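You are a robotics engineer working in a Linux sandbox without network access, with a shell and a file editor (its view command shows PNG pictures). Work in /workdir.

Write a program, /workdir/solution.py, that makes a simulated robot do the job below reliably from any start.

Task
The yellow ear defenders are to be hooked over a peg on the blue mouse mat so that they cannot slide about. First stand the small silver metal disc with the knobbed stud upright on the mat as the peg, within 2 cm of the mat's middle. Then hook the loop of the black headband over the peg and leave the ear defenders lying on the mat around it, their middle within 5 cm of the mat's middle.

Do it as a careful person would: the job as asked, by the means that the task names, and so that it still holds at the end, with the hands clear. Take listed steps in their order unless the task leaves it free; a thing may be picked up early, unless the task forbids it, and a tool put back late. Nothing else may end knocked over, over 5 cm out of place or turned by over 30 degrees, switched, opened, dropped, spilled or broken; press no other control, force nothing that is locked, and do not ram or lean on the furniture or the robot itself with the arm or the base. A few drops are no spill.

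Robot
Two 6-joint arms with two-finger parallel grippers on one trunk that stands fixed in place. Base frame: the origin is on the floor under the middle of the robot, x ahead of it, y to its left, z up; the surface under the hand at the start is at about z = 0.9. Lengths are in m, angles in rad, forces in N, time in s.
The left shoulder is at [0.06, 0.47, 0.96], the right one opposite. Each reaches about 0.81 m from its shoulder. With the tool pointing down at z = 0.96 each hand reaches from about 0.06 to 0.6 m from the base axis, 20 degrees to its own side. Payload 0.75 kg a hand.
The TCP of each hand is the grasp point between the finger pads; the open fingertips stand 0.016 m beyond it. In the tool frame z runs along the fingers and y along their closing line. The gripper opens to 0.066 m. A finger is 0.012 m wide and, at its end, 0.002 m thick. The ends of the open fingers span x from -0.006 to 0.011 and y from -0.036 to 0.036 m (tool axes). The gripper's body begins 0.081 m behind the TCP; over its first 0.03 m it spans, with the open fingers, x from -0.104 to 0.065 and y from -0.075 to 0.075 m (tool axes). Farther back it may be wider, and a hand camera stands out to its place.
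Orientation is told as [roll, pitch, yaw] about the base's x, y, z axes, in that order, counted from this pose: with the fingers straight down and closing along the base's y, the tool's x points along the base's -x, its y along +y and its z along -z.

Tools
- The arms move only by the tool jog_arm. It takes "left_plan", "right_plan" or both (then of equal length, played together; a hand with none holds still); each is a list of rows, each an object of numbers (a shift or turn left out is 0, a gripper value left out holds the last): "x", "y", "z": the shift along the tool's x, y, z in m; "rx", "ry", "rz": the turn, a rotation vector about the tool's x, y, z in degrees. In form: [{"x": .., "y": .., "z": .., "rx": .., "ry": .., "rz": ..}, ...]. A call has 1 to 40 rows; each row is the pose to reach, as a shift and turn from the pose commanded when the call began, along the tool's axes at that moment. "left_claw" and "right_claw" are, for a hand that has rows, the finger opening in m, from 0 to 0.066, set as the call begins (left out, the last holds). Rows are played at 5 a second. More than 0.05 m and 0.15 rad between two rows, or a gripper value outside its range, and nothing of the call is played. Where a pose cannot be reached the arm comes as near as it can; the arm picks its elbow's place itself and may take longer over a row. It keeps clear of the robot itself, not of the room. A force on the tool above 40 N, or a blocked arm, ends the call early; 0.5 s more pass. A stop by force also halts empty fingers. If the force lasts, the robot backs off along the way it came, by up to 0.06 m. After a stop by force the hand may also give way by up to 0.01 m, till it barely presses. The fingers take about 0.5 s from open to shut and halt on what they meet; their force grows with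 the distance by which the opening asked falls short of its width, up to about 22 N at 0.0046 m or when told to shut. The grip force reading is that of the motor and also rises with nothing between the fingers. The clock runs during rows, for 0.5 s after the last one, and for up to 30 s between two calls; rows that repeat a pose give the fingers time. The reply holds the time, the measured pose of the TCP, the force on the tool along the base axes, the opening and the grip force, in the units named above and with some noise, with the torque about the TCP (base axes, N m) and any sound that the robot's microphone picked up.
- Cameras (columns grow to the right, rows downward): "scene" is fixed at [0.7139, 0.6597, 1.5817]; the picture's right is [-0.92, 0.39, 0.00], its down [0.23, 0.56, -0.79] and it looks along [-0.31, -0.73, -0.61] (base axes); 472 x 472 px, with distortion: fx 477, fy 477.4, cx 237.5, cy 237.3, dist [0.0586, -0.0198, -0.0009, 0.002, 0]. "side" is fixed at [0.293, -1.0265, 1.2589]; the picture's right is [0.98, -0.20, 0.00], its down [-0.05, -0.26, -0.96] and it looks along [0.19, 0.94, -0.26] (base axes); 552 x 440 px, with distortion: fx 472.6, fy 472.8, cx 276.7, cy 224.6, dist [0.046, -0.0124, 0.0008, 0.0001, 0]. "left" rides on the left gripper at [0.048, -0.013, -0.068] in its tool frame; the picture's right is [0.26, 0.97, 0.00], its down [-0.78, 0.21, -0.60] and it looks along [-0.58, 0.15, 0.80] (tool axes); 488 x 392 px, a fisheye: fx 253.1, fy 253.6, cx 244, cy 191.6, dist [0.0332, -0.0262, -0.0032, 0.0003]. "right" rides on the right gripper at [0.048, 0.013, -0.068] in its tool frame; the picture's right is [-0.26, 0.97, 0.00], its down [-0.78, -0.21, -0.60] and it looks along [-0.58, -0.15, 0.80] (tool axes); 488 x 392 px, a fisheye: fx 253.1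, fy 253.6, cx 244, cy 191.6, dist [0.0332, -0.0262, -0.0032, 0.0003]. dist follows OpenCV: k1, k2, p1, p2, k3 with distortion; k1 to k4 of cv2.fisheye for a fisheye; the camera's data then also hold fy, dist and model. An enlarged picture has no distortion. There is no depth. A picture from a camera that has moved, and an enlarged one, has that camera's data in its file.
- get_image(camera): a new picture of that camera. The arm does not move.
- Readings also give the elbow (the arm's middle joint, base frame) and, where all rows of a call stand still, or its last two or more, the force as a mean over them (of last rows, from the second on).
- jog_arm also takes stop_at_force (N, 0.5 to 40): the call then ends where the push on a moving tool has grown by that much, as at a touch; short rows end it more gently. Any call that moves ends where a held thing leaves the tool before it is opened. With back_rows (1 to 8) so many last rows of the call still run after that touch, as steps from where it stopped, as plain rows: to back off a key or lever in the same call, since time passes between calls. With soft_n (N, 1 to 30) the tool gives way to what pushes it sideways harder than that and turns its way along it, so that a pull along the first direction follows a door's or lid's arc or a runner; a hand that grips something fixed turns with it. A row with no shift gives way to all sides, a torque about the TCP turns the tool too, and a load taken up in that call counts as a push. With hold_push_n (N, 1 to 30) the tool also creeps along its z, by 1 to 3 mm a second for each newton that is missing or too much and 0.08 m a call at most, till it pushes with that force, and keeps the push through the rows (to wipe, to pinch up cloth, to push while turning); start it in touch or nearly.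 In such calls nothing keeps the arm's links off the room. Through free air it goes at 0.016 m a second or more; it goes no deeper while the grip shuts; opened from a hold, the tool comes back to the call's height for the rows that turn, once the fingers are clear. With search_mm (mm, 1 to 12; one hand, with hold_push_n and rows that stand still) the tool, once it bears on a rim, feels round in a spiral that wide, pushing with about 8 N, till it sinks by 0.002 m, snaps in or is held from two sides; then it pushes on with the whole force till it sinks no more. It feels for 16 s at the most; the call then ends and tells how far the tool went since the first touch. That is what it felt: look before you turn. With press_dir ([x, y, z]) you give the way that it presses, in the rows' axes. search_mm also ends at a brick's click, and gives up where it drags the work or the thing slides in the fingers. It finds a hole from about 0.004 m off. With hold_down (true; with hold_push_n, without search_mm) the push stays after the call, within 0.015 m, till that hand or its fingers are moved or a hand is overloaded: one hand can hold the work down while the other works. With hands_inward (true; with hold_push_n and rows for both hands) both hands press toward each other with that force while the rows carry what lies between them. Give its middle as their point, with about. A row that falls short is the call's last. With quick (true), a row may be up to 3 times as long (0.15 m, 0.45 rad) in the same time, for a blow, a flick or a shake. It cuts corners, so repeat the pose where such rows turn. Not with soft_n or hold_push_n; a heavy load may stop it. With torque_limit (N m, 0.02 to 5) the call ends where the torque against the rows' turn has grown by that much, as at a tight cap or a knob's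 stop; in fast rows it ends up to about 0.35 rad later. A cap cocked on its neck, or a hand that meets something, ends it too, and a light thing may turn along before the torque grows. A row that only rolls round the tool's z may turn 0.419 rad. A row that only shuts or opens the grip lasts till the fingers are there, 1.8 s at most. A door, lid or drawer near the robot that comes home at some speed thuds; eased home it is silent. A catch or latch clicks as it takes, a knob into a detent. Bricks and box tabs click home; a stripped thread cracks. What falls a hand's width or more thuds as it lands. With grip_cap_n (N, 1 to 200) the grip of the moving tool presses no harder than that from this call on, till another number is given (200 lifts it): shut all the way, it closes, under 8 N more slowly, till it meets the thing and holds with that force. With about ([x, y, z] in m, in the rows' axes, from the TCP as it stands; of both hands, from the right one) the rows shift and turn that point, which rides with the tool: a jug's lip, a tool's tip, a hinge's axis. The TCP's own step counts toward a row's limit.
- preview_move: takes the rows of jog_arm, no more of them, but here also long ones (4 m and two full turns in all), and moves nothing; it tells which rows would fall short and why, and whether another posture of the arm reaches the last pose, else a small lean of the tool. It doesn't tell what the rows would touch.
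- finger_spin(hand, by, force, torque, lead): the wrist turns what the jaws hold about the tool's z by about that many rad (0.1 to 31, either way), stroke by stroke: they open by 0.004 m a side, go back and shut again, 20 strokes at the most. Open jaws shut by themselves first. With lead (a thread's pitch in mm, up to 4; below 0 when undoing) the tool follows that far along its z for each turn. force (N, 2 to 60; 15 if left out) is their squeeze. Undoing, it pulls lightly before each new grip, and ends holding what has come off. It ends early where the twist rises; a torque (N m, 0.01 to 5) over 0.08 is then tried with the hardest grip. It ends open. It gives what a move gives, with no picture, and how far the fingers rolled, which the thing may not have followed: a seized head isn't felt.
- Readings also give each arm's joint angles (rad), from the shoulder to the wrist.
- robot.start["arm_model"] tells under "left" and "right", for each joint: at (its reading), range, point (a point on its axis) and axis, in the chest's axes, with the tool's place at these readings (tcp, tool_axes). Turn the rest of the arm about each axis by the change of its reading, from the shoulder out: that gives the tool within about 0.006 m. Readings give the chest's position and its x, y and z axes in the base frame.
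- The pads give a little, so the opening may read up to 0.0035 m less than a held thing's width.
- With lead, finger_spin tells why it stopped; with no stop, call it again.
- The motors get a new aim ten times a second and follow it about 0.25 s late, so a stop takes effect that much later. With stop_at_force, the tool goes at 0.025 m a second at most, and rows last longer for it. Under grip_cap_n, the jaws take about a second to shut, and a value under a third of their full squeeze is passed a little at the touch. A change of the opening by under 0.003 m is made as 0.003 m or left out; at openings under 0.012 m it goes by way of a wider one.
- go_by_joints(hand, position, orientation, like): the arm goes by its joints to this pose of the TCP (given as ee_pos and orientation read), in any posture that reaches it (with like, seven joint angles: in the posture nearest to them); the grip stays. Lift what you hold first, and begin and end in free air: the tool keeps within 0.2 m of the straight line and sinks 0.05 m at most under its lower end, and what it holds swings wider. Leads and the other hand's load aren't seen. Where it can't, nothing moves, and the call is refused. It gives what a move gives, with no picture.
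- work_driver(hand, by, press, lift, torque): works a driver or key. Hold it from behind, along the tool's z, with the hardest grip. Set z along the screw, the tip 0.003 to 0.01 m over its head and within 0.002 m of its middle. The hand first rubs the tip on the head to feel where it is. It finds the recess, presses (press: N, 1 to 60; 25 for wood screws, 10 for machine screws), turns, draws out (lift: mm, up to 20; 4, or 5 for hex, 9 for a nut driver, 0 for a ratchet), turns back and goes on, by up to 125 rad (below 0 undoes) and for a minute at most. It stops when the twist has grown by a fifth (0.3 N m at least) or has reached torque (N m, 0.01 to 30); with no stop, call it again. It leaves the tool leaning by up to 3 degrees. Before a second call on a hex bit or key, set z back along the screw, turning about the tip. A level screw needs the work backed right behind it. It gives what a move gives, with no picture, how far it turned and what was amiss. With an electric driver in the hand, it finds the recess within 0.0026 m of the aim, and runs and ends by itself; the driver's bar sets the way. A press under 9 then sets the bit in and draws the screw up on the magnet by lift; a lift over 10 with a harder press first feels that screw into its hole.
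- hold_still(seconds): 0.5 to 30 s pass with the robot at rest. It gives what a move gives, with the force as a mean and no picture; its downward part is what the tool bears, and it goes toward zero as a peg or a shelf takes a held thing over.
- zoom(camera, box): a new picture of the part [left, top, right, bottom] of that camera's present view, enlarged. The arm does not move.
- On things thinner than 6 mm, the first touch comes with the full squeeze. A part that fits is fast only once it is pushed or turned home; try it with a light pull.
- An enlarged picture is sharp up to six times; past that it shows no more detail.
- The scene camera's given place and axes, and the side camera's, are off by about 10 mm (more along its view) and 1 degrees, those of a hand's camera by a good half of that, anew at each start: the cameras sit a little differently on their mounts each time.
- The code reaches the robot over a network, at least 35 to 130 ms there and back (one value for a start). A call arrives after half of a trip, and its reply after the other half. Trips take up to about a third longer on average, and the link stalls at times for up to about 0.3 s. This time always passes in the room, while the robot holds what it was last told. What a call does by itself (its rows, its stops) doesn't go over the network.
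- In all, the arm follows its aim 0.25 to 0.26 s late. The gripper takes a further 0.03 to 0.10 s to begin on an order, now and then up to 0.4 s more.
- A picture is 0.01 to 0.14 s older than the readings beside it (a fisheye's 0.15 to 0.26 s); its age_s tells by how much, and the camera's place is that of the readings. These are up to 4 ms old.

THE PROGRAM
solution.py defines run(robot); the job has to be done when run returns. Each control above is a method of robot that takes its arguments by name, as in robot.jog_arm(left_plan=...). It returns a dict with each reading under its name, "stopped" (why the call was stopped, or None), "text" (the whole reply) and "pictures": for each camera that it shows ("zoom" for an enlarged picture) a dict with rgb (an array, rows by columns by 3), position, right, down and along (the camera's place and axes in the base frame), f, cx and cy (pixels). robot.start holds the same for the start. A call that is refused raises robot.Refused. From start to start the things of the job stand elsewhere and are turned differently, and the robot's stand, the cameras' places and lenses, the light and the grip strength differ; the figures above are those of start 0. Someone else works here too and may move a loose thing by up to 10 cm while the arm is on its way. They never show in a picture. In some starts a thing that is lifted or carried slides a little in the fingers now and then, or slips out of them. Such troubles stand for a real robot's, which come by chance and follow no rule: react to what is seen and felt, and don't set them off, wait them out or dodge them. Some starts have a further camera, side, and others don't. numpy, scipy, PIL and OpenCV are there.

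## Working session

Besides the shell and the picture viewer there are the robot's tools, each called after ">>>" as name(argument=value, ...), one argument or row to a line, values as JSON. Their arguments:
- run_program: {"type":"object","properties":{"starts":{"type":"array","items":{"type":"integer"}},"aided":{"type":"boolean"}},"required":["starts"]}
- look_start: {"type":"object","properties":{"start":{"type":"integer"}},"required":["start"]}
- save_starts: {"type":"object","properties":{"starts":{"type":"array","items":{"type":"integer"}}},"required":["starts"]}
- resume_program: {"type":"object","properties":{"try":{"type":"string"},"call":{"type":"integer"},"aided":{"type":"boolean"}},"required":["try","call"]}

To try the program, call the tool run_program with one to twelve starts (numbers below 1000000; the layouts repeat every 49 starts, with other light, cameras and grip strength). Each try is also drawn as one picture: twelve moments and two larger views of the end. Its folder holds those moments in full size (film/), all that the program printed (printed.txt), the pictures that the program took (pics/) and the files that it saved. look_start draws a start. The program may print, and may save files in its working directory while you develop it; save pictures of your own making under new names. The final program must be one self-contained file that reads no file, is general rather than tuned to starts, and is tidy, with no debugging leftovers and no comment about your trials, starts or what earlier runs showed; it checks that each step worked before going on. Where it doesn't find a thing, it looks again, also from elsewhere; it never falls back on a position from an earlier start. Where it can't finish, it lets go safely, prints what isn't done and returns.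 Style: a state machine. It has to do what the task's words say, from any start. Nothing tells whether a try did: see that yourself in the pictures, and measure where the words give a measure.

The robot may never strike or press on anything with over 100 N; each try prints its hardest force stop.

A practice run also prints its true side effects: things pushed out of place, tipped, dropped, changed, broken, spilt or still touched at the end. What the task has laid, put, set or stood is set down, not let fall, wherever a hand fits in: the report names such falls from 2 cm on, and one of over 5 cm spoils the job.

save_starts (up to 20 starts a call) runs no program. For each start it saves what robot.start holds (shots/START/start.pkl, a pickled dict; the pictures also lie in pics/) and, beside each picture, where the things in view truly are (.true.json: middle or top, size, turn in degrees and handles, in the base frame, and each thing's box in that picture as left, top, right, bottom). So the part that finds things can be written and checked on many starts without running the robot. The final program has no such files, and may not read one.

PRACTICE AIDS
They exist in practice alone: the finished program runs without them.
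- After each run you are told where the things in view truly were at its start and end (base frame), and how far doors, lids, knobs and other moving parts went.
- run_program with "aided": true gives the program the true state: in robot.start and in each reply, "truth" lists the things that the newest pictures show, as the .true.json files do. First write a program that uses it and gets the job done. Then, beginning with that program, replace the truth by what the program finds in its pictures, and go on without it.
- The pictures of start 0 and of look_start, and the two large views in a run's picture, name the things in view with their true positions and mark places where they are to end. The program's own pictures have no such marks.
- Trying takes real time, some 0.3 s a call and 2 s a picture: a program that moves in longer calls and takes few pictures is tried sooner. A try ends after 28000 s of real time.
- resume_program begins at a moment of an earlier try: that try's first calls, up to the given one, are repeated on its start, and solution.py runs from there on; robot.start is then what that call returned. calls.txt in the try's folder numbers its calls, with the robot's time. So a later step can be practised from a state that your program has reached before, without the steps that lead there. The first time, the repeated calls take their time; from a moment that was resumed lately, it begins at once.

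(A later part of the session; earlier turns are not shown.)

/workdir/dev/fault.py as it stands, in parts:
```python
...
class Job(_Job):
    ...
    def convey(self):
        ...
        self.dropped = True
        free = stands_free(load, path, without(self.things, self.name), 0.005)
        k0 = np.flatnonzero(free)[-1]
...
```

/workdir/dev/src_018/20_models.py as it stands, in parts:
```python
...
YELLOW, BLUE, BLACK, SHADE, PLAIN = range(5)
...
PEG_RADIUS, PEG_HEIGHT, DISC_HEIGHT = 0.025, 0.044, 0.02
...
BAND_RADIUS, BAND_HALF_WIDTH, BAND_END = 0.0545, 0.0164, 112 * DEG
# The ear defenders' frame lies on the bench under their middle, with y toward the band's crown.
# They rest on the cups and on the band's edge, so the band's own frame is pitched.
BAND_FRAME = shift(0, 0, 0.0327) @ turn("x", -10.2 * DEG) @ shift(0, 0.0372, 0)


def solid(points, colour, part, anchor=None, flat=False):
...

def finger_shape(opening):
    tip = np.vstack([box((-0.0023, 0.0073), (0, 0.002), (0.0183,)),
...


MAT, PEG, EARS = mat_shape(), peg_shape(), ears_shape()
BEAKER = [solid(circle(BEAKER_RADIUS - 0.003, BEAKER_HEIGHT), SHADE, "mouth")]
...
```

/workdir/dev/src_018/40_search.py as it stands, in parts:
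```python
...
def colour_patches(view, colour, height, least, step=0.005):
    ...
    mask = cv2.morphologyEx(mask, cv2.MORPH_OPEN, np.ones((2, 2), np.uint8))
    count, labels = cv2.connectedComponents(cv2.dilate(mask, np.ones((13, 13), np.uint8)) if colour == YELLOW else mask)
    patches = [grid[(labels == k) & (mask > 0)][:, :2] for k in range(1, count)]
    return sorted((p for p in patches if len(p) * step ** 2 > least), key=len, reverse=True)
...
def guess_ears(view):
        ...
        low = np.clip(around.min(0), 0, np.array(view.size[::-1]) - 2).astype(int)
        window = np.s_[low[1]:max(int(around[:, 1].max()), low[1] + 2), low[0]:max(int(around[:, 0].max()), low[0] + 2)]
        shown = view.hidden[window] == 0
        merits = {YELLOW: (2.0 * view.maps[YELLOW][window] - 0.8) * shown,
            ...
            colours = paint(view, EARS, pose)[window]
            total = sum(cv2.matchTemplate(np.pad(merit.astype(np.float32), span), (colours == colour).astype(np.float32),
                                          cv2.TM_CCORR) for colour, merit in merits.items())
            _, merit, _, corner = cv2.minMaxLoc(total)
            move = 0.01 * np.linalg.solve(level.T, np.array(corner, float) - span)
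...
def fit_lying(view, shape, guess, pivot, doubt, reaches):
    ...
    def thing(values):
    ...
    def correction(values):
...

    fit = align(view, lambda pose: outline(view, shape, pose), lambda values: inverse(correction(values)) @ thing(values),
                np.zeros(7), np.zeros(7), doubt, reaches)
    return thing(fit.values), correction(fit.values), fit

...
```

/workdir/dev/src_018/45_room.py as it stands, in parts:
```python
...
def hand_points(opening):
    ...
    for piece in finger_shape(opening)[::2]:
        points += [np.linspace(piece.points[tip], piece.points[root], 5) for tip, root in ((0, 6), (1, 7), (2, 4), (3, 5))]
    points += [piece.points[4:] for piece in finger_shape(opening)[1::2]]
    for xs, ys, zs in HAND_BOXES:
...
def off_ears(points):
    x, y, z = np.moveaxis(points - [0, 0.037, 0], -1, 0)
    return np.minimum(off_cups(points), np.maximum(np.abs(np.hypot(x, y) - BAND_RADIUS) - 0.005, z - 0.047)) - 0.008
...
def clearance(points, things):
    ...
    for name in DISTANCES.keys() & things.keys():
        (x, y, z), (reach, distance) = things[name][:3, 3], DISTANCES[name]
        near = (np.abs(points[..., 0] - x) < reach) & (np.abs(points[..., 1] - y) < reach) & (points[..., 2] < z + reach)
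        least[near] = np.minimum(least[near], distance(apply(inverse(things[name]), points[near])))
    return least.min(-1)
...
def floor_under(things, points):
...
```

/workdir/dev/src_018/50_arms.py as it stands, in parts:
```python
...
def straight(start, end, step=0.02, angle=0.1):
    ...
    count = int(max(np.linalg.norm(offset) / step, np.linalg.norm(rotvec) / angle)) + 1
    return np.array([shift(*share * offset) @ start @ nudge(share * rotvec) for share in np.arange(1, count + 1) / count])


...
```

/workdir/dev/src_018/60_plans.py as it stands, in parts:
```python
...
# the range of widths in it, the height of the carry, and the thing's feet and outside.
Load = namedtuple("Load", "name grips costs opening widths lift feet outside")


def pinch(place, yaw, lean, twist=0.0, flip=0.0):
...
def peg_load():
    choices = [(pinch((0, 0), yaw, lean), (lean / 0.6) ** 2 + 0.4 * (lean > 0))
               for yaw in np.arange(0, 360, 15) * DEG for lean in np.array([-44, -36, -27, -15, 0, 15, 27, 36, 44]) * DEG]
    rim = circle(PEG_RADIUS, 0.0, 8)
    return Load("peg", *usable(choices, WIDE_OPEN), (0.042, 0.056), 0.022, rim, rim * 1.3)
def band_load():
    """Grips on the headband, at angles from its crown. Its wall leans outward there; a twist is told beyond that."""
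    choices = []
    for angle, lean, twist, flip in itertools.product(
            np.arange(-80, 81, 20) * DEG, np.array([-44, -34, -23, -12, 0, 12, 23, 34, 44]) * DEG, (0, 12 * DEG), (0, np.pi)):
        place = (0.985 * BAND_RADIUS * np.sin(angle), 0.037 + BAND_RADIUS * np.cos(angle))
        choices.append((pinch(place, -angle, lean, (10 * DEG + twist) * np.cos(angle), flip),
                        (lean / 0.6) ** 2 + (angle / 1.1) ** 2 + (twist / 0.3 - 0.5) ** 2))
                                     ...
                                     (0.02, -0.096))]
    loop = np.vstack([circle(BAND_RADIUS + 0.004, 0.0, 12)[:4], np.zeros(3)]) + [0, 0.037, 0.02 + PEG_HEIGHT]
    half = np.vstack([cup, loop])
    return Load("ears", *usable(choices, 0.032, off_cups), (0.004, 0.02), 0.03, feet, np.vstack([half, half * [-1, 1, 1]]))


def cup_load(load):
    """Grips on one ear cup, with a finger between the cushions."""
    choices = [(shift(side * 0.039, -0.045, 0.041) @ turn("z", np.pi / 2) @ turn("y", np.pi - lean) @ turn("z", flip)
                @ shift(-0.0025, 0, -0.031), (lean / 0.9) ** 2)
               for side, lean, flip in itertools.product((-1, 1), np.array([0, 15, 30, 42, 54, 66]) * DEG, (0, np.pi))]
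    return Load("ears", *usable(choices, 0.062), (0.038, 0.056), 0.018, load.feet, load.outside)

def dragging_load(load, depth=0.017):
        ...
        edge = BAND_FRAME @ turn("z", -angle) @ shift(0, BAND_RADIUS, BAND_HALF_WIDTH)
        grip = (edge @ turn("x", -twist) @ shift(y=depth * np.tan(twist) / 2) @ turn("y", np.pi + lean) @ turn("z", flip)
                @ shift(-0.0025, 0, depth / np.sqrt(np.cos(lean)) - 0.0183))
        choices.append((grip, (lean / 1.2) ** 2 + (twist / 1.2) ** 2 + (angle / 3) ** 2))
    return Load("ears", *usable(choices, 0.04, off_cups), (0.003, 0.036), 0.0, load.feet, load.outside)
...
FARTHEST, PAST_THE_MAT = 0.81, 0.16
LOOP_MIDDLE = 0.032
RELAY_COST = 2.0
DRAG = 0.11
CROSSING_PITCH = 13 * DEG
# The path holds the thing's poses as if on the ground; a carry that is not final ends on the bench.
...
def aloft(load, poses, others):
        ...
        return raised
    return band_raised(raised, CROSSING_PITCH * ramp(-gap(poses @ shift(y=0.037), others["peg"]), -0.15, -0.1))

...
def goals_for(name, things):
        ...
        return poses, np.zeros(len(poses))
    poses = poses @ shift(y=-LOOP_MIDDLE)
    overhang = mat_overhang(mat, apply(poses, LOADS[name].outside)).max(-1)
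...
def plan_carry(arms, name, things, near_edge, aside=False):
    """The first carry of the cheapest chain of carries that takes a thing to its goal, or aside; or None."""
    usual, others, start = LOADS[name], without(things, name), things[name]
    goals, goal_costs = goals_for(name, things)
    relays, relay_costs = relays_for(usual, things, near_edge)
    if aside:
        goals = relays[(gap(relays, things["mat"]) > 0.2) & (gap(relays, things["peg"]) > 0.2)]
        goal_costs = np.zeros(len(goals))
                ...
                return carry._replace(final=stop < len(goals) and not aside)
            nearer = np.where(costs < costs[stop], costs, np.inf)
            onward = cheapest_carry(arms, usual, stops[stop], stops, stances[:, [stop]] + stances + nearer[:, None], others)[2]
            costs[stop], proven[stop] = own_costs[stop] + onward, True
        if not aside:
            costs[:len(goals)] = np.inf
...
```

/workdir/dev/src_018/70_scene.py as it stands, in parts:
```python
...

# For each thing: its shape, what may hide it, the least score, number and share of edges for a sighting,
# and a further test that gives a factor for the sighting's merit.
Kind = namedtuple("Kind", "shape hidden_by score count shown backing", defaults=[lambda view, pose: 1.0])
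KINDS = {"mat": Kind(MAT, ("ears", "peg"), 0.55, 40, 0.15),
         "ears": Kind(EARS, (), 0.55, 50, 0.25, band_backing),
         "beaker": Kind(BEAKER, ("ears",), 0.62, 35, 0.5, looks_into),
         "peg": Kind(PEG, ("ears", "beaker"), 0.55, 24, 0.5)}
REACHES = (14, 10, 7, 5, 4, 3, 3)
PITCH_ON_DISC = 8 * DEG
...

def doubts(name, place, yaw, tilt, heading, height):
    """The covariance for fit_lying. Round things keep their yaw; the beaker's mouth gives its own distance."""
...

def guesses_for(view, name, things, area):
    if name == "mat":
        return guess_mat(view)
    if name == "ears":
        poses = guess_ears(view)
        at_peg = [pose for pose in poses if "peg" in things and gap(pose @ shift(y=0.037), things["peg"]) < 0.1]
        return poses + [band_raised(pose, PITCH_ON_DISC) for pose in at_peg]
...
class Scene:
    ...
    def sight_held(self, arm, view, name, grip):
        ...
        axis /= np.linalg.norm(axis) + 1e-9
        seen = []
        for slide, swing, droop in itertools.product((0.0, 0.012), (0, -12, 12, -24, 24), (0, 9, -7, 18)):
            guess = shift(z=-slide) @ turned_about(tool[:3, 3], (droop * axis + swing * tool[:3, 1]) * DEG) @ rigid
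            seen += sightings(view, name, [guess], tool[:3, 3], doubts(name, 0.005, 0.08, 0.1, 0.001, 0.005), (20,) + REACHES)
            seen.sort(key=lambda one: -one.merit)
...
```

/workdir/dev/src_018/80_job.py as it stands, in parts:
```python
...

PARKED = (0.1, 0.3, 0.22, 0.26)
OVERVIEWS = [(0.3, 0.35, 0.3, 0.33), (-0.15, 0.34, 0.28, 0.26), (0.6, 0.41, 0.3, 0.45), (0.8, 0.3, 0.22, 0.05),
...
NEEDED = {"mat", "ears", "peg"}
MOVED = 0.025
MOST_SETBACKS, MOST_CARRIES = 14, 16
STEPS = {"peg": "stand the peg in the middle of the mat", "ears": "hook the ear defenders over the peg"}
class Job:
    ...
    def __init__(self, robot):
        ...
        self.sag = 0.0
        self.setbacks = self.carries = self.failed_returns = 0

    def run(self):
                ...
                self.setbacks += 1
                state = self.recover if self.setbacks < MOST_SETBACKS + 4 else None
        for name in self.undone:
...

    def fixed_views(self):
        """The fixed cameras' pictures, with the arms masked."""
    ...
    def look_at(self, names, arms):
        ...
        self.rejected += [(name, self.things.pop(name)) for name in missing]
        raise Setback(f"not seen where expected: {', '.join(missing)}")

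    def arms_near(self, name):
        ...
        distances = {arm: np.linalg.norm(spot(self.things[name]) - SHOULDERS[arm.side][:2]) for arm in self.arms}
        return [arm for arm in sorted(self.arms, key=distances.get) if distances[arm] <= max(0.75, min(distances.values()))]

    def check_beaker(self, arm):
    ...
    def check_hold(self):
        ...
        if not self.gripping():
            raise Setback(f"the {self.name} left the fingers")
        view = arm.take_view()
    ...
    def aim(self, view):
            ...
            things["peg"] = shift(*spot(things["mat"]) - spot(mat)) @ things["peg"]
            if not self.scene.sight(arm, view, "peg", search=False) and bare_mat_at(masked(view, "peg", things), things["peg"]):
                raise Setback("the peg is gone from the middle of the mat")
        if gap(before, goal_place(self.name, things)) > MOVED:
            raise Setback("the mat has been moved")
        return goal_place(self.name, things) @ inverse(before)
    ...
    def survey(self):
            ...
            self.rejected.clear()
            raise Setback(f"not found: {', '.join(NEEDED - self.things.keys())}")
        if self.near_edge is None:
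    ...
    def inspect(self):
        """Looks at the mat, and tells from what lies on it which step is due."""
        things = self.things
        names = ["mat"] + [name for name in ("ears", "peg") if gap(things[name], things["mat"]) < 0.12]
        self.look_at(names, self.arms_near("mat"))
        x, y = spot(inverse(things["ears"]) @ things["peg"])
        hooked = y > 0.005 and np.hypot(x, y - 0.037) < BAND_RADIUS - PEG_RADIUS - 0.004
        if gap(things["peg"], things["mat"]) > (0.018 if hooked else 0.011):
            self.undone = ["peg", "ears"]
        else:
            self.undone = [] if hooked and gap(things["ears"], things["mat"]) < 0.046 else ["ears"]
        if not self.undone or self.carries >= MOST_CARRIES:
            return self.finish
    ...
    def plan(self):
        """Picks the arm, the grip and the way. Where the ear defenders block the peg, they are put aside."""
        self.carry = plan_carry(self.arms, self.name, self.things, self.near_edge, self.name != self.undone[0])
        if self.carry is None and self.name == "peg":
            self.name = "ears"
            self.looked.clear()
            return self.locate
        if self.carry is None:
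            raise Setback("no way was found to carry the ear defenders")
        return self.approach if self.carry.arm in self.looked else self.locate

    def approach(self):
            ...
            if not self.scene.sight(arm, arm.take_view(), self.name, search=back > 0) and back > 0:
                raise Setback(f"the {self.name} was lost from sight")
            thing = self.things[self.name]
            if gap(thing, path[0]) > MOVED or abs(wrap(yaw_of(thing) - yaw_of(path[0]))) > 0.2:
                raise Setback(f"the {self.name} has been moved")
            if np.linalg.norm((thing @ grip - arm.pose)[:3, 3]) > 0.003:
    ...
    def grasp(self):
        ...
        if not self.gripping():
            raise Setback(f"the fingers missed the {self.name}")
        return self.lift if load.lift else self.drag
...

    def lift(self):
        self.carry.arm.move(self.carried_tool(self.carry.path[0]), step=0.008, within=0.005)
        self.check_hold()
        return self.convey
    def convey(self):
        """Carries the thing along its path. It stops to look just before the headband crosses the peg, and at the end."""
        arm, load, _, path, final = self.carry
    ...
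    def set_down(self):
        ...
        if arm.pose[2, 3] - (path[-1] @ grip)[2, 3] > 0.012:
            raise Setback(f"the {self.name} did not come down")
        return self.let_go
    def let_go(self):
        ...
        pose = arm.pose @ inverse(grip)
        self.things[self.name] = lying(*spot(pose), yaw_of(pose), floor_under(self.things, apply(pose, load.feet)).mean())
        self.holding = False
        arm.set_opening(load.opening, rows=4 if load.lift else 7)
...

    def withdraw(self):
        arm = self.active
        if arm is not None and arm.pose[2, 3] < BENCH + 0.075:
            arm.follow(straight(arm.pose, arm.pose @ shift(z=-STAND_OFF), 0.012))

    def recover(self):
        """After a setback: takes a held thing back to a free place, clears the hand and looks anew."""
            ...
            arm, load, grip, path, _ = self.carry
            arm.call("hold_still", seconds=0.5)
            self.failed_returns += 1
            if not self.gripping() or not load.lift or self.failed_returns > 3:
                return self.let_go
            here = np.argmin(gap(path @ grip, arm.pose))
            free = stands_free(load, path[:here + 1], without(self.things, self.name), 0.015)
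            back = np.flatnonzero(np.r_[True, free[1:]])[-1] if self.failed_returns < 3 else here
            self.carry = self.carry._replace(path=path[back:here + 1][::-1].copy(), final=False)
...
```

```bash
cd /workdir && python3 - <<'EOF'
def sub(p,old,new,n=1):
    p='src/'+p; s=open(p).read(); assert s.count(old)==n,(p,old,s.count(old)); open(p,'w').write(s.replace(old,new))
# ---- models
sub('20_models.py','''# The ear defenders' frame lies on the bench under their middle, with y toward the band's crown.
# They rest on the cups and on the band's edge, so the band's own frame is pitched.
BAND_FRAME = shift(0, 0, 0.0327) @ turn("x", -10.2 * DEG) @ shift(0, 0.0372, 0)
''','''# The ear defenders' frame lies on the bench under their middle, with y toward the band's crown.
# They rest on the cups and on the band's edge, so the band's own frame is pitched.
LOOP_Y = 0.037
BAND_FRAME = shift(0, 0, 0.0327) @ turn("x", -10.2 * DEG) @ shift(0, LOOP_Y, 0)
''')
sub('20_models.py','''def finger_shape(opening):''','''def off_loop(ears, peg):
    """How far the peg is from the middle of the headband's loop."""
    return gap(ears @ shift(y=LOOP_Y), peg)


def finger_shape(opening):''')
# ---- search
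sub('40_search.py','''        window = np.s_[low[1]:max(int(around[:, 1].max()), low[1] + 2), low[0]:max(int(around[:, 0].max()), low[0] + 2)]
''','''        high = np.maximum(around.max(0).astype(int), low + 2)
        window = np.s_[low[1]:high[1], low[0]:high[0]]
''')
sub('40_search.py','''            total = sum(cv2.matchTemplate(np.pad(merit.astype(np.float32), span), (colours == colour).astype(np.float32),
                                          cv2.TM_CCORR) for colour, merit in merits.items())
''','''            total = sum(cv2.matchTemplate(np.pad(np.float32(merit), span), np.float32(colours == colour), cv2.TM_CCORR)
                        for colour, merit in merits.items())
''')
sub('40_search.py','''    fit = align(view, lambda pose: outline(view, shape, pose), lambda values: inverse(correction(values)) @ thing(values),
                np.zeros(7), np.zeros(7), doubt, reaches)
''','''    def pictured(values):
        return inverse(correction(values)) @ thing(values)

    fit = align(view, lambda pose: outline(view, shape, pose), pictured, np.zeros(7), np.zeros(7), doubt, reaches)
''')
sub('40_search.py','''    count, labels = cv2.connectedComponents(cv2.dilate(mask, np.ones((13, 13), np.uint8)) if colour == YELLOW else mask)
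''','''    joined = cv2.dilate(mask, np.ones((13, 13), np.uint8)) if colour == YELLOW else mask
    count, labels = cv2.connectedComponents(joined)
''')
# ---- room
sub('45_room.py','''        points += [np.linspace(piece.points[tip], piece.points[root], 5) for tip, root in ((0, 6), (1, 7), (2, 4), (3, 5))]
''','''        points += [np.linspace(*piece.points[[tip, root]], 5) for tip, root in ((0, 6), (1, 7), (2, 4), (3, 5))]
''')
sub('45_room.py','[0, 0.037, 0]','[0, LOOP_Y, 0]')
sub('45_room.py','''        (x, y, z), (reach, distance) = things[name][:3, 3], DISTANCES[name]
        near = (np.abs(points[..., 0] - x) < reach) & (np.abs(points[..., 1] - y) < reach) & (points[..., 2] < z + reach)
''','''        (x, y, z), (span, distance) = things[name][:3, 3], DISTANCES[name]
        near = (np.abs(points[..., 0] - x) < span) & (np.abs(points[..., 1] - y) < span) & (points[..., 2] < z + span)
''')
# ---- arms
sub('50_arms.py','''    return np.array([shift(*share * offset) @ start @ nudge(share * rotvec) for share in np.arange(1, count + 1) / count])
''','''    shares = np.arange(1, count + 1) / count
    return np.array([shift(*share * offset) @ start @ nudge(share * rotvec) for share in shares])
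''')
# ---- plans
sub('60_plans.py','''    choices = [(pinch((0, 0), yaw, lean), (lean / 0.6) ** 2 + 0.4 * (lean > 0))
               for yaw in np.arange(0, 360, 15) * DEG for lean in np.array([-44, -36, -27, -15, 0, 15, 27, 36, 44]) * DEG]
''','''    """Grips across the peg's disc."""
    yaws, leans = np.arange(0, 360, 15) * DEG, np.array([-44, -36, -27, -15, 0, 15, 27, 36, 44]) * DEG
    choices = [(pinch((0, 0), yaw, lean), (lean / 0.6) ** 2 + 0.4 * (lean > 0)) for yaw in yaws for lean in leans]
''')
sub('60_plans.py','''    choices = []
    for angle, lean, twist, flip in itertools.product(
            np.arange(-80, 81, 20) * DEG, np.array([-44, -34, -23, -12, 0, 12, 23, 34, 44]) * DEG, (0, 12 * DEG), (0, np.pi)):
        place = (0.985 * BAND_RADIUS * np.sin(angle), 0.037 + BAND_RADIUS * np.cos(angle))
''','''    angles, leans = np.arange(-80, 81, 20) * DEG, np.array([-44, -34, -23, -12, 0, 12, 23, 34, 44]) * DEG
    choices = []
    for angle, lean, twist, flip in itertools.product(angles, leans, (0, 12 * DEG), FLIPS):
        place = (0.985 * BAND_RADIUS * np.sin(angle), LOOP_Y + BAND_RADIUS * np.cos(angle))
''')
sub('60_plans.py','''+ [0, 0.037, 0.02 + PEG_HEIGHT]
    half = np.vstack([cup, loop])
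    return Load("ears", *usable(choices, 0.032, off_cups), (0.004, 0.02), 0.03, feet, np.vstack([half, half * [-1, 1, 1]]))
''','''+ [0, LOOP_Y, 0.02 + PEG_HEIGHT]
    half = np.vstack([cup, loop])
    outside = np.vstack([half, half * [-1, 1, 1]])
    return Load("ears", *usable(choices, 0.032, off_cups), (0.004, 0.02), 0.03, feet, outside)
''')
sub('60_plans.py','''    choices = [(shift(side * 0.039, -0.045, 0.041) @ turn("z", np.pi / 2) @ turn("y", np.pi - lean) @ turn("z", flip)
                @ shift(-0.0025, 0, -0.031), (lean / 0.9) ** 2)
               for side, lean, flip in itertools.product((-1, 1), np.array([0, 15, 30, 42, 54, 66]) * DEG, (0, np.pi))]
''','''    choices = [(shift(side * 0.039, -0.045, 0.041) @ turn("z", np.pi / 2) @ turn("y", np.pi - lean) @ turn("z", flip)
                @ shift(-0.0025, 0, -0.031), (lean / 0.9) ** 2)
               for side, lean, flip in itertools.product((-1, 1), np.array([0, 15, 30, 42, 54, 66]) * DEG, FLIPS)]
''')
sub('60_plans.py','''    choices = []
    for angle, lean, twist, flip in itertools.product(
            np.arange(-100, 101, 10) * DEG, np.arange(-54, 55, 6) * DEG, np.array([0, 15, 28, 38, 46]) * DEG, (0, np.pi)):
''','''    angles, leans = np.arange(-100, 101, 10) * DEG, np.arange(-54, 55, 6) * DEG
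    choices = []
    for angle, lean, twist, flip in itertools.product(angles, leans, np.array([0, 15, 28, 38, 46]) * DEG, FLIPS):
''')
sub('60_plans.py','''        grip = (edge @ turn("x", -twist) @ shift(y=depth * np.tan(twist) / 2) @ turn("y", np.pi + lean) @ turn("z", flip)
                @ shift(-0.0025, 0, depth / np.sqrt(np.cos(lean)) - 0.0183))
''','''        grip = (edge @ turn("x", -twist) @ shift(y=depth * np.tan(twist) / 2) @ turn("y", np.pi + lean)
                @ turn("z", flip) @ shift(-0.0025, 0, depth / np.sqrt(np.cos(lean)) - 0.0183))
''')
sub('60_plans.py','''Load = namedtuple("Load", "name grips costs opening widths lift feet outside")
''','''Load = namedtuple("Load", "name grips costs opening widths lift feet outside")
FLIPS = (0.0, np.pi)
''')
sub('60_plans.py','''LOOP_MIDDLE = 0.032
''','''# Where in the loop the peg is to end: between the cups and the crown, told from the ear defenders' middle.
PEG_IN_LOOP = 0.03
''')
sub('60_plans.py','shift(y=-LOOP_MIDDLE)','shift(y=-PEG_IN_LOOP)')
sub('60_plans.py','ramp(-gap(poses @ shift(y=0.037), others["peg"]), -0.15, -0.1)','ramp(-off_loop(poses, others["peg"]), -0.15, -0.1)')
sub('60_plans.py','''            nearer = np.where(costs < costs[stop], costs, np.inf)
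            onward = cheapest_carry(arms, usual, stops[stop], stops, stances[:, [stop]] + stances + nearer[:, None], others)[2]
            costs[stop], proven[stop] = own_costs[stop] + onward, True
''','''            totals = stances[:, [stop]] + stances + np.where(costs < costs[stop], costs, np.inf)[:, None]
            costs[stop] = own_costs[stop] + cheapest_carry(arms, usual, stops[stop], stops, totals, others)[2]
            proven[stop] = True
''')
sub('60_plans.py','''    """The first carry of the cheapest chain of carries that takes a thing to its goal, or aside; or None."""
''','''    """The first carry of the cheapest chain of carries that takes a thing to its goal, or aside; or None.

    The cost of going on from each relay is first estimated from the stances alone. A relay is taken
    only when a clear path onward from it has been found.
    """
''')
# ---- scene
sub('70_scene.py','''# For each thing: its shape, what may hide it, the least score, number and share of edges for a sighting,
# and a further test that gives a factor for the sighting's merit.
Kind = namedtuple("Kind", "shape hidden_by score count shown backing", defaults=[lambda view, pose: 1.0])
KINDS = {"mat": Kind(MAT, ("ears", "peg"), 0.55, 40, 0.15),
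         "ears": Kind(EARS, (), 0.55, 50, 0.25, band_backing),
         "beaker": Kind(BEAKER, ("ears",), 0.62, 35, 0.5, looks_into),
         "peg": Kind(PEG, ("ears", "beaker"), 0.55, 24, 0.5)}
''','''# For each thing: its title and shape, what may hide it, the least score, number and share of edges
# for a sighting, and a further test that gives a factor for the sighting's merit.
Kind = namedtuple("Kind", "title shape hidden_by score count shown backing", defaults=[lambda view, pose: 1.0])
KINDS = {"mat": Kind("the mat", MAT, ("ears", "peg"), 0.55, 40, 0.15),
         "ears": Kind("the ear defenders", EARS, (), 0.55, 50, 0.25, band_backing),
         "beaker": Kind("the beaker", BEAKER, ("ears",), 0.62, 35, 0.5, looks_into),
         "peg": Kind("the peg", PEG, ("ears", "beaker"), 0.55, 24, 0.5)}
''')
sub('70_scene.py','''def doubts(name''','''def titles(*names):
    return " and ".join(KINDS[name].title for name in names)


def doubts(name''')
sub('70_scene.py','''def guesses_for(view, name, things, area):
''','''def guesses_for(view, name, things, area):
    """Poses from which to fit a thing. Next to the peg, the headband may be resting on its disc."""
''')
sub('70_scene.py','gap(pose @ shift(y=0.037), things["peg"])','off_loop(pose, things["peg"])')
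sub('70_scene.py','''        seen = []
        for slide, swing, droop''','''        doubt, seen = doubts(name, 0.005, 0.08, 0.1, 0.001, 0.005), []
        for slide, swing, droop''')
sub('70_scene.py','tool[:3, 3], doubts(name, 0.005, 0.08, 0.1, 0.001, 0.005), (20,) + REACHES)','tool[:3, 3], doubt, (20,) + REACHES)')
# ---- job
J='80_job.py'
sub(J,'''PARKED = (0.1''','''# Places for a hand, as overlooking() takes them: out of the way, and for searching the bench.
PARKED = (0.1''')
sub(J,'''MOVED = 0.025
''','''# What counts as a thing having been moved, and how far from the mat's middle each thing is accepted.
MOVED = 0.025
PEG_WHEN_SET, PEG_AT_END, EARS_AT_END = 0.011, 0.017, 0.044
''')
sub(J,'state = self.recover if self.setbacks < MOST_SETBACKS + 4 else None','state = self.recover if self.holding or self.setbacks < MOST_SETBACKS + 4 else None')
sub(J,'''f"not seen where expected: {', '.join(missing)}"''','''f"did not see {titles(*missing)} where expected"''')
sub(J,'''        return [arm for arm in sorted(self.arms, key=distances.get) if distances[arm] <= max(0.75, min(distances.values()))]
''','''        farthest = max(0.75, min(distances.values()))
        return [arm for arm in sorted(self.arms, key=distances.get) if distances[arm] <= farthest]
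''')
sub(J,'f"the {self.name} left the fingers"','f"lost hold of {titles(self.name)}"')
sub(J,'''            if not self.scene.sight(arm, view, "peg", search=False) and bare_mat_at(masked(view, "peg", things), things["peg"]):
''','''            seen = self.scene.sight(arm, view, "peg", search=False)
            if not seen and bare_mat_at(masked(view, "peg", things), things["peg"]):
''')
sub(J,'raise Setback("the mat has been moved")','raise Setback("found the goal in another place")')
sub(J,'''f"not found: {', '.join(NEEDED - self.things.keys())}"''','''f"did not find {titles(*NEEDED - self.things.keys())}"''')
sub(J,'''        x, y = spot(inverse(things["ears"]) @ things["peg"])
        hooked = y > 0.005 and np.hypot(x, y - 0.037) < BAND_RADIUS - PEG_RADIUS - 0.004
        if gap(things["peg"], things["mat"]) > (0.018 if hooked else 0.011):
''','''        hooked = off_loop(things["ears"], things["peg"]) < BAND_RADIUS - PEG_RADIUS - 0.004
        if gap(things["peg"], things["mat"]) > (PEG_AT_END if hooked else PEG_WHEN_SET):
''')
sub(J,'gap(things["ears"], things["mat"]) < 0.046','gap(things["ears"], things["mat"]) < EARS_AT_END')
sub(J,'if not self.undone or self.carries >= MOST_CARRIES:','if not self.undone or self.carries >= MOST_CARRIES or self.setbacks >= MOST_SETBACKS:')
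sub(J,'''        self.carry = plan_carry(self.arms, self.name, self.things, self.near_edge, self.name != self.undone[0])
        if self.carry is None and self.name == "peg":
            self.name = "ears"
            self.looked.clear()
            return self.locate
        if self.carry is None:
            raise Setback("no way was found to carry the ear defenders")
        return self.approach if self.carry.arm in self.looked else self.locate
''','''        things = self.things
        self.carry = plan_carry(self.arms, self.name, things, self.near_edge, aside=self.name != self.undone[0])
        if self.carry is not None:
            return self.approach if self.carry.arm in self.looked else self.locate
        if self.name == "peg" and min(gap(things["ears"], things[name]) for name in ("peg", "mat")) < ASIDE:
            self.name = "ears"
            self.looked.clear()
            return self.locate
        raise Setback(f"found no way to carry {titles(self.name)}")
''')
sub('60_plans.py','''(gap(relays, things["mat"]) > 0.2) & (gap(relays, things["peg"]) > 0.2)''','''(gap(relays, things["mat"]) > ASIDE) & (gap(relays, things["peg"]) > ASIDE)''')
sub('60_plans.py','''DRAG = 0.11
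''','''DRAG, ASIDE = 0.11, 0.2
''')
sub(J,'f"the {self.name} was lost from sight"','f"lost sight of {titles(self.name)}"')
sub(J,'f"the {self.name} has been moved"','f"found {titles(self.name)} in another place"')
sub(J,'f"the fingers missed the {self.name}"','f"the fingers missed {titles(self.name)}"')
sub(J,'f"the {self.name} did not come down"','f"could not set {titles(self.name)} down"')
sub(J,'''    def lift(self):
''','''    def lift(self):
        """Raises the thing just off the ground, so that it would not fall far."""
''')
sub(J,'''        """Carries the thing along its path. It stops to look just before the headband crosses the peg, and at the end."""''','''        """Carries the thing along its path, stopping to look before the headband crosses the peg and at the end."""''')
sub(J,'''        self.things[self.name] = lying(*spot(pose), yaw_of(pose), floor_under(self.things, apply(pose, load.feet)).mean())
''','''        floor = floor_under(self.things, apply(pose, load.feet)).mean()
        self.things[self.name] = lying(*spot(pose), yaw_of(pose), floor)
''')
sub(J,'''            arm.call("hold_still", seconds=0.5)
            self.failed_returns += 1
            if not self.gripping() or not load.lift or self.failed_returns > 3:
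                return self.let_go
''','''            self.returns += 1
            if not load.lift or self.returns > MOST_RETURNS:
                return self.let_go
            arm.call("hold_still", seconds=0.5)
            if not self.gripping():
                return self.let_go
''')
sub(J,'if self.failed_returns < 3 else here','if self.returns < MOST_RETURNS else here')
sub(J,'self.failed_returns','self.returns',3)
sub(J,'MOST_SETBACKS, MOST_CARRIES = 14, 16','MOST_SETBACKS, MOST_CARRIES, MOST_RETURNS = 14, 16, 3')
# move withdraw among the helpers
s=open('src/'+J).read()
w='''    def withdraw(self):
        arm = self.active
        if arm is not None and arm.pose[2, 3] < BENCH + 0.075:
            arm.follow(straight(arm.pose, arm.pose @ shift(z=-STAND_OFF), 0.012))

'''
assert w in s; s=s.replace(w,''); w=w.replace('(self):\n','(self):\n        """Draws a hand that is low over the bench straight back along its fingers."""\n')
s=s.replace('    def fixed_views(self):',w+'    def fixed_views(self):'); open('src/'+J,'w').write(s)
EOF
cat > dev/build.sh <<'EOF'
#!/bin/bash
# build.sh [extra dev files]  -> solution.py
cd /workdir; python3 - "$@" <<'PY'
import glob,sys
open('solution.py','w').write('\n\n\n'.join(open(f).read().strip('\n') for f in sorted(glob.glob('src/*.py'))+sys.argv[1:])+'\n')
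PY
python3 -m py_compile solution.py && wc -l solution.py
EOF
dev/build.sh; awk 'length>120 {print FNR": "length": "$0}' solution.py; python3 -m pyflakes solution.py 2>&1 | head; python3 -m pycodestyle --max-line-length=120 solution.py 2>&1 | head
```

```text
1571 solution.py
python3.13: No module named pyflakes
python3.13: No module named pycodestyle
```

```bash
cd /workdir && cat > dev/noside.py <<'EOF'
_JobS = Job
class Job(_JobS):
    def __init__(self, robot):
        robot.start = dict(robot.start, pictures={k: v for k, v in robot.start['pictures'].items() if k != 'side'})
        _JobS.__init__(self, robot)
EOF
cat > dev/fault2.py <<'EOF'
import os as _os
_rng = np.random.default_rng(int.from_bytes(_os.urandom(4), 'little'))
_a = _rng.uniform(0, 6.28); _off = [shift(0.026 * np.cos(_a), 0.026 * np.sin(_a))]
_gp = goal_place
def goal_place(name, things): return (_off[0] if name == 'peg' else shift()) @ _gp(name, things)
PEG_WHEN_SET = 0.05
_Job = Job
class Job(_Job):
    def let_go(self):
        global PEG_WHEN_SET
        if self.name == 'ears' and self.carry.final and PEG_WHEN_SET > 0.02:
            PEG_WHEN_SET = 0.011; _off[0] = shift(); print('FAULT peg was off')
        return _Job.let_go(self)
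EOF
dev/build.sh dev/noside.py dev/fault2.py dev/rec.py dev/log.py
```

```text
1637 solution.py
```

>>> run_program(
  starts=[68,69,70,71],
  aided=true,
)

```text
start 68: the program ran to its end; ended at 281 s after 155 calls; force stops 0; side effects: none; picture: runs/019_start68/film.png
truly, at the start (base frame, m): pull-off dolly middle [0.269, -0.169, 0.922], turned -88.0 degrees; mouse mat middle [0.583, -0.16, 0.902], turned -154.0 degrees; ear defenders middle [0.466, 0.184, 0.941], turned 103.0 degrees; analyser bench front third drawer middle [0.419, -0.29, 0.768], slid to 0.0 (shut 0.0, open 0.38); gravel cup middle [0.45, 0.364, 0.955], turned 0.0 degrees
truly, at the end (base frame, m): pull-off dolly middle [0.581, -0.165, 0.926], turned -92.0 degrees; mouse mat middle [0.583, -0.16, 0.902], turned -154.0 degrees; ear defenders middle [0.608, -0.156, 0.945], turned 106.0 degrees; gravel cup middle [0.45, 0.364, 0.955], turned 0.0 degrees; ink pad middle [0.41, 0.6, 0.908], turned -90.0 degrees; computer mouse middle [0.55, -0.6, 0.919], turned -90.0 degrees
truly, parts that move: analyser bench front third drawer slides from 0 (shut) to 380 (open) mm: 0 at the start, 0 to 0 on the way, 0 at the end; analyser bench front second drawer slides from 0 (shut) to 380 (open) mm: 0 at the start, 0 to 0 on the way, 0 at the end
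approach: found the peg in another place
FAULT peg was off
convey: stopped in row 20 (right hand): the held thing left the tool; the commanded pose is now the measured one
done: the ear defenders lie on the mat, hooked over the peg

start 69: the program ran to its end; ended at 288 s after 156 calls; force stops 0; side effects: none; picture: runs/019_start69/film.png
truly, at the start (base frame, m): pull-off dolly middle [0.428, 0.007, 0.922], turned 25.0 degrees; mouse mat middle [0.428, -0.214, 0.902], turned 156.0 degrees; ear defenders middle [0.369, 0.244, 0.941], turned 10.0 degrees; analyser bench front third drawer middle [0.419, -0.24, 0.768], slid to 0.0 (shut 0.0, open 0.38); gravel cup middle [0.45, 0.447, 0.955], turned 0.0 degrees
truly, at the end (base frame, m): pull-off dolly middle [0.428, -0.212, 0.926], turned 5.0 degrees; mouse mat middle [0.429, -0.214, 0.902], turned 156.0 degrees; ear defenders middle [0.454, -0.218, 0.945], turned 74.0 degrees; gravel cup middle [0.45, 0.447, 0.955], turned 0.0 degrees; computer mouse middle [0.55, -0.55, 0.919], turned -90.0 degrees; ink pad middle [0.41, 0.65, 0.908], turned -90.0 degrees; rubber stamp middle [0.37, 0.8, 0.939], turned -90.0 degrees
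truly, parts that move: analyser bench front third drawer slides from 0 (shut) to 380 (open) mm: 0 at the start, 0 to 0 on the way, 0 at the end; analyser bench front second drawer slides from 0 (shut) to 380 (open) mm: 0 at the start, 0 to 0 on the way, 0 at the end
approach: found the peg in another place
FAULT peg was off
done: the ear defenders lie on the mat, hooked over the peg

start 70: the program ran to its end; ended at 291 s after 158 calls; force stops 0; side effects: none; picture: runs/019_start70/film.png
truly, at the start (base frame, m): pull-off dolly middle [0.307, -0.038, 0.922], turned 38.0 degrees; mouse mat middle [0.561, -0.185, 0.902], turned 59.0 degrees; ear defenders middle [0.461, 0.19, 0.941], turned 98.0 degrees; analyser bench front third drawer middle [0.419, -0.19, 0.768], slid to 0.0 (shut 0.0, open 0.38); gravel cup middle [0.48, 0.37, 0.955], turned 0.0 degrees
truly, at the end (base frame, m): pull-off dolly middle [0.563, -0.183, 0.926], turned 19.0 degrees; mouse mat middle [0.562, -0.185, 0.902], turned 59.0 degrees; ear defenders middle [0.586, -0.164, 0.945], turned 123.0 degrees; gravel cup middle [0.48, 0.37, 0.955], turned 0.0 degrees; computer mouse middle [0.55, -0.5, 0.919], turned -90.0 degrees; ink pad middle [0.41, 0.7, 0.908], turned -90.0 degrees
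truly, parts that move: analyser bench front third drawer slides from 0 (shut) to 380 (open) mm: 0 at the start, 0 to 0 on the way, 0 at the end; analyser bench front second drawer slides from 0 (shut) to 380 (open) mm: 0 at the start, 0 to 0 on the way, 0 at the end; particle analyser catch drawer slides from 0 (shut) to 220 (open) mm: 0 at the start, 0 to 0 on the way, 0 at the end
approach: found the peg in another place
FAULT peg was off
done: the ear defenders lie on the mat, hooked over the peg

start 71: the program ran to its end; ended at 277 s after 158 calls; force stops 0; side effects: none; picture: runs/019_start71/film.png
truly, at the start (base frame, m): pull-off dolly middle [0.294, -0.117, 0.922], turned -150.0 degrees; mouse mat middle [0.523, -0.311, 0.902], turned -104.0 degrees; ear defenders middle [0.502, 0.05, 0.941], turned 122.0 degrees; ink pad middle [0.41, 0.65, 0.908], turned -90.0 degrees; gravel cup middle [0.571, 0.32, 0.955], turned 0.0 degrees; computer mouse middle [0.55, -0.55, 0.919], turned -90.0 degrees; rubber stamp middle [0.37, 0.8, 0.939], turned -90.0 degrees
truly, at the end (base frame, m): pull-off dolly middle [0.525, -0.309, 0.926], turned -154.0 degrees; mouse mat middle [0.524, -0.311, 0.902], turned -104.0 degrees; ear defenders middle [0.541, -0.284, 0.945], turned 150.0 degrees; computer mouse middle [0.55, -0.55, 0.919], turned -90.0 degrees; gravel cup middle [0.571, 0.32, 0.955], turned 0.0 degrees; ink pad middle [0.41, 0.65, 0.908], turned -90.0 degrees
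truly, parts that move: analyser bench front third drawer slides from 0 (shut) to 380 (open) mm: 0 at the start, 0 to 0 on the way, 0 at the end; analyser bench front second drawer slides from 0 (shut) to 380 (open) mm: 0 at the start, 0 to 0 on the way, 0 at the end; particle analyser catch drawer slides from 0 (shut) to 220 (open) mm: 0 at the start, 0 to 0 on the way, 0 at the end
approach: found the ear defenders in another place
FAULT peg was off
convey: stopped in row 7 (right hand): the held thing left the tool; the commanded pose is now the measured one
done: the ear defenders lie on the mat, hooked over the peg
```

```bash
cd /workdir && python3 - <<'EOF'
s=open('dev/fault.py').read()
a=s.index("        free = stands_free"); b=s.index("        tools =")
s=s[:a]+"        k = int(_rng.choice(np.flatnonzero(np.abs(off_loop(path, self.things['peg']) - BAND_RADIUS) < 0.025)))\n"+s[b:]
open('dev/fault.py','w').write(s)
EOF
dev/build.sh dev/noside.py dev/fault.py dev/rec.py dev/log.py; cat dev/fault.py
```

```text
1640 solution.py


import os as _os
_rng = np.random.default_rng(int.from_bytes(_os.urandom(4), 'little'))
_Job = Job
class Job(_Job):
    dropped = False
    def convey(self):
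        arm, load, _, path, final = self.carry
        if self.name != 'ears' or not final or self.dropped: return _Job.convey(self)
        self.dropped = True
        k = int(_rng.choice(np.flatnonzero(np.abs(off_loop(path, self.things['peg']) - BAND_RADIUS) < 0.025)))
        tools = self.carried_tool(path[:k + 1])
        arm.follow(np.concatenate([straight(arm.pose, tools[0]), tools[1:]]))
        print('FAULT drop, %.0f mm short' % (1000 * gap(path[k], path[-1])))
        arm.set_opening(0.03); arm.follow(straight(arm.pose, arm.pose @ shift(z=-0.04), 0.012)); arm.set_opening(0.0)
        self.carry = self.carry._replace(grip=self.carry.grip @ shift(z=-0.04))
        raise Setback('dropped')
```

>>> run_program(
  starts=[64,73,74,76,78,82],
  aided=true,
)

```text
start 64: the program ran to its end; ended at 196 s after 110 calls; force stops 0; side effects: none; picture: runs/020_start64/film.png
truly, at the start (base frame, m): pull-off dolly middle [0.281, -0.171, 0.922], turned 138.0 degrees; mouse mat middle [0.583, -0.283, 0.902], turned 159.0 degrees; ear defenders middle [0.426, 0.002, 0.941], turned 165.0 degrees; gravel cup middle [0.45, 0.247, 0.955], turned 0.0 degrees; computer mouse middle [0.55, -0.5, 0.919], turned -90.0 degrees; analyser bench front third drawer middle [0.419, -0.19, 0.768], slid to 0.0 (shut 0.0, open 0.38)
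truly, at the end (base frame, m): pull-off dolly middle [0.583, -0.288, 0.926], turned 124.0 degrees; mouse mat middle [0.583, -0.283, 0.902], turned 159.0 degrees; ear defenders middle [0.613, -0.278, 0.945], turned 104.0 degrees; gravel cup middle [0.45, 0.247, 0.955], turned 0.0 degrees; computer mouse middle [0.55, -0.5, 0.919], turned -90.0 degrees; ink pad middle [0.41, 0.7, 0.908], turned -90.0 degrees
truly, parts that move: analyser bench front third drawer slides from 0 (shut) to 380 (open) mm: 0 at the start, 0 to 0 on the way, 0 at the end; analyser bench front second drawer slides from 0 (shut) to 380 (open) mm: 0 at the start, 0 to 0 on the way, 0 at the end; particle analyser catch drawer slides from 0 (shut) to 220 (open) mm: 0 at the start, 0 to 0 on the way, 0 at the end
convey: stopped in row 7 (right hand): the held thing left the tool; the commanded pose is now the measured one
FAULT drop, 88 mm short
convey: dropped
lift: stopped in row 9 (right hand): the held thing left the tool; the commanded pose is now the measured one
done: the ear defenders lie on the mat, hooked over the peg

start 73: the program ran to its end; ended at 586 s after 286 calls; force stops 0; side effects: none; picture: runs/020_start73/film.png
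truly, at the start (base frame, m): pull-off dolly middle [0.256, -0.259, 0.922], turned -23.0 degrees; mouse mat middle [0.552, -0.226, 0.902], turned 26.0 degrees; ear defenders middle [0.333, 0.087, 0.941], turned 21.0 degrees; gravel cup middle [0.45, 0.272, 0.955], turned 0.0 degrees; ink pad middle [0.41, 0.7, 0.908], turned -90.0 degrees; computer mouse middle [0.55, -0.5, 0.919], turned -90.0 degrees; analyser bench front second drawer middle [0.419, 0.49, 0.768], slid to 0.0 (shut 0.0, open 0.38); analyser bench front third drawer middle [0.419, -0.19, 0.768], slid to 0.0 (shut 0.0, open 0.38); rubber stamp middle [0.37, 0.85, 0.939], turned -90.0 degrees
truly, at the end (base frame, m): pull-off dolly middle [0.553, -0.225, 0.926], turned -20.0 degrees; mouse mat middle [0.552, -0.226, 0.902], turned 26.0 degrees; ear defenders middle [0.478, -0.258, 0.962], turned -25.0 degrees; gravel cup middle [0.45, 0.272, 0.955], turned 0.0 degrees; computer mouse middle [0.55, -0.5, 0.919], turned -90.0 degrees; ink pad middle [0.41, 0.7, 0.908], turned -90.0 degrees; analyser bench front second drawer middle [0.419, 0.49, 0.768], slid to 0.0 (shut 0.0, open 0.38)
truly, parts that move: analyser bench front second drawer slides from 0 (shut) to 380 (open) mm: 0 at the start, 0 to 0 on the way, 0 at the end; analyser bench front third drawer slides from 0 (shut) to 380 (open) mm: 0 at the start, 0 to 0 on the way, 0 at the end; particle analyser catch drawer slides from 0 (shut) to 220 (open) mm: 0 at the start, 0 to 0 on the way, 0 at the end; particle analyser start button slides from 0 (shut) to 4 (open) mm: -0 at the start, -0 to -0 on the way, -0 at the end
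approach: found the peg in another place
FAULT drop, 61 mm short
convey: dropped
inspect: did not see the peg where expected
approach: found the ear defenders in another place
approach: found the ear defenders in another place
approach: found the ear defenders in another place
inspect: did not see the peg where expected
inspect: did not see the peg where expected
locate: did not see the peg where expected
survey: did not find the peg
inspect: did not see the peg where expected
locate: did not see the peg where expected
survey: did not find the peg
approach: found the ear defenders in another place
not done: hook the ear defenders over the peg

start 74: the program ran to its end; ended at 217 s after 119 calls; force stops 0; side effects: none; picture: runs/020_start74/film.png
truly, at the start (base frame, m): pull-off dolly middle [0.291, -0.017, 0.922], turned -26.0 degrees; mouse mat middle [0.589, -0.133, 0.902], turned 144.0 degrees; ear defenders middle [0.383, 0.139, 0.941], turned -119.0 degrees; gravel cup middle [0.45, 0.364, 0.955], turned 0.0 degrees; analyser bench front second drawer middle [0.419, 0.29, 0.768], slid to 0.0 (shut 0.0, open 0.38)
truly, at the end (base frame, m): pull-off dolly middle [0.588, -0.133, 0.926], turned -36.0 degrees; mouse mat middle [0.589, -0.133, 0.902], turned 144.0 degrees; ear defenders middle [0.582, -0.109, 0.945], turned -152.0 degrees; gravel cup middle [0.45, 0.364, 0.955], turned 0.0 degrees; ink pad middle [0.41, 0.5, 0.908], turned -90.0 degrees; computer mouse middle [0.55, -0.7, 0.919], turned -90.0 degrees; analyser bench front second drawer middle [0.419, 0.29, 0.768], slid to 0.0 (shut 0.0, open 0.38)
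truly, parts that move: analyser bench front second drawer slides from 0 (shut) to 380 (open) mm: 0 at the start, 0 to 0 on the way, 0 at the end; analyser bench front third drawer slides from 0 (shut) to 380 (open) mm: 0 at the start, 0 to 0 on the way, 0 at the end
approach: found the peg in another place
FAULT drop, 47 mm short
convey: dropped
done: the ear defenders lie on the mat, hooked over the peg

start 76: the program ran to its end; ended at 197 s after 104 calls; force stops 0; side effects: none; picture: runs/020_start76/film.png
truly, at the start (base frame, m): pull-off dolly middle [0.352, -0.015, 0.922], turned 64.0 degrees; mouse mat middle [0.574, -0.176, 0.902], turned 98.0 degrees; ear defenders middle [0.49, 0.208, 0.941], turned -131.0 degrees; analyser bench front third drawer middle [0.469, -0.19, 0.768], slid to 0.0 (shut 0.0, open 0.38)
truly, at the end (base frame, m): pull-off dolly middle [0.575, -0.177, 0.926], turned 49.0 degrees; mouse mat middle [0.574, -0.176, 0.902], turned 98.0 degrees; ear defenders middle [0.578, -0.141, 0.945], turned 167.0 degrees; gravel cup middle [0.5, 0.454, 0.955], turned 0.0 degrees; computer mouse middle [0.6, -0.5, 0.919], turned -90.0 degrees; ink pad middle [0.46, 0.7, 0.908], turned -90.0 degrees
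truly, parts that move: analyser bench front third drawer slides from 0 (shut) to 380 (open) mm: 0 at the start, 0 to 0 on the way, 0 at the end; analyser bench front second drawer slides from 0 (shut) to 380 (open) mm: 0 at the start, 0 to 0 on the way, 0 at the end
approach: found the peg in another place
FAULT drop, 70 mm short
convey: dropped
done: the ear defenders lie on the mat, hooked over the peg

start 78: the program ran to its end; ended at 173 s after 97 calls; force stops 0; side effects: none; picture: runs/020_start78/film.png
truly, at the start (base frame, m): pull-off dolly middle [0.384, -0.118, 0.922], turned 0.0 degrees; mouse mat middle [0.557, -0.195, 0.902], turned -74.0 degrees; ear defenders middle [0.523, 0.212, 0.941], turned 58.0 degrees; analyser bench front third drawer middle [0.419, -0.24, 0.768], slid to 0.0 (shut 0.0, open 0.38); gravel cup middle [0.45, 0.426, 0.955], turned 0.0 degrees
truly, at the end (base frame, m): pull-off dolly middle [0.55, -0.195, 0.926], turned -25.0 degrees; mouse mat middle [0.557, -0.195, 0.902], turned -74.0 degrees; ear defenders middle [0.574, -0.216, 0.945], turned 45.0 degrees; gravel cup middle [0.45, 0.426, 0.955], turned 0.0 degrees; computer mouse middle [0.55, -0.55, 0.919], turned -90.0 degrees
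truly, parts that move: analyser bench front third drawer slides from 0 (shut) to 380 (open) mm: 0 at the start, 0 to 0 on the way, 0 at the end
FAULT drop, 87 mm short
convey: dropped
done: the ear defenders lie on the mat, hooked over the peg

start 82: the program ran to its end; ended at 92 s after 52 calls; force stops 0; side effects: none; picture: runs/020_start82/film.png
truly, at the start (base frame, m): pull-off dolly middle [0.324, -0.204, 0.922], turned -65.0 degrees; mouse mat middle [0.608, -0.228, 0.902], turned 96.0 degrees; ear defenders middle [0.377, 0.041, 0.941], turned -157.0 degrees; gravel cup middle [0.5, 0.282, 0.955], turned 0.0 degrees; ink pad middle [0.46, 0.75, 0.908], turned -90.0 degrees; computer mouse middle [0.6, -0.45, 0.919], turned -90.0 degrees; analyser bench front third drawer middle [0.469, -0.14, 0.768], slid to 0.0 (shut 0.0, open 0.38)
truly, at the end (base frame, m): pull-off dolly middle [0.324, -0.204, 0.922], turned -65.0 degrees; mouse mat middle [0.608, -0.228, 0.902], turned 96.0 degrees; ear defenders middle [0.377, 0.041, 0.941], turned -157.0 degrees; gravel cup middle [0.5, 0.282, 0.955], turned 0.0 degrees; computer mouse middle [0.6, -0.45, 0.919], turned -90.0 degrees; ink pad middle [0.46, 0.75, 0.908], turned -90.0 degrees; analyser bench front second drawer middle [0.469, 0.54, 0.768], slid to 0.0 (shut 0.0, open 0.38)
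truly, parts that move: analyser bench front third drawer slides from 0 (shut) to 380 (open) mm: 0 at the start, 0 to 0 on the way, 0 at the end; analyser bench front second drawer slides from 0 (shut) to 380 (open) mm: 0 at the start, 0 to 0 on the way, 0 at the end
locate: the right arm does not reach there
locate: the right arm does not reach there
locate: the right arm does not reach there
locate: the right arm does not reach there
locate: the right arm does not reach there
locate: the right arm does not reach there
locate: the right arm does not reach there
locate: the right arm does not reach there
locate: the right arm does not reach there
locate: the right arm does not reach there
locate: the right arm does not reach there
locate: the right arm does not reach there
locate: the right arm does not reach there
locate: the right arm does not reach there
not done: stand the peg in the middle of the mat
not done: hook the ear defenders over the peg
```

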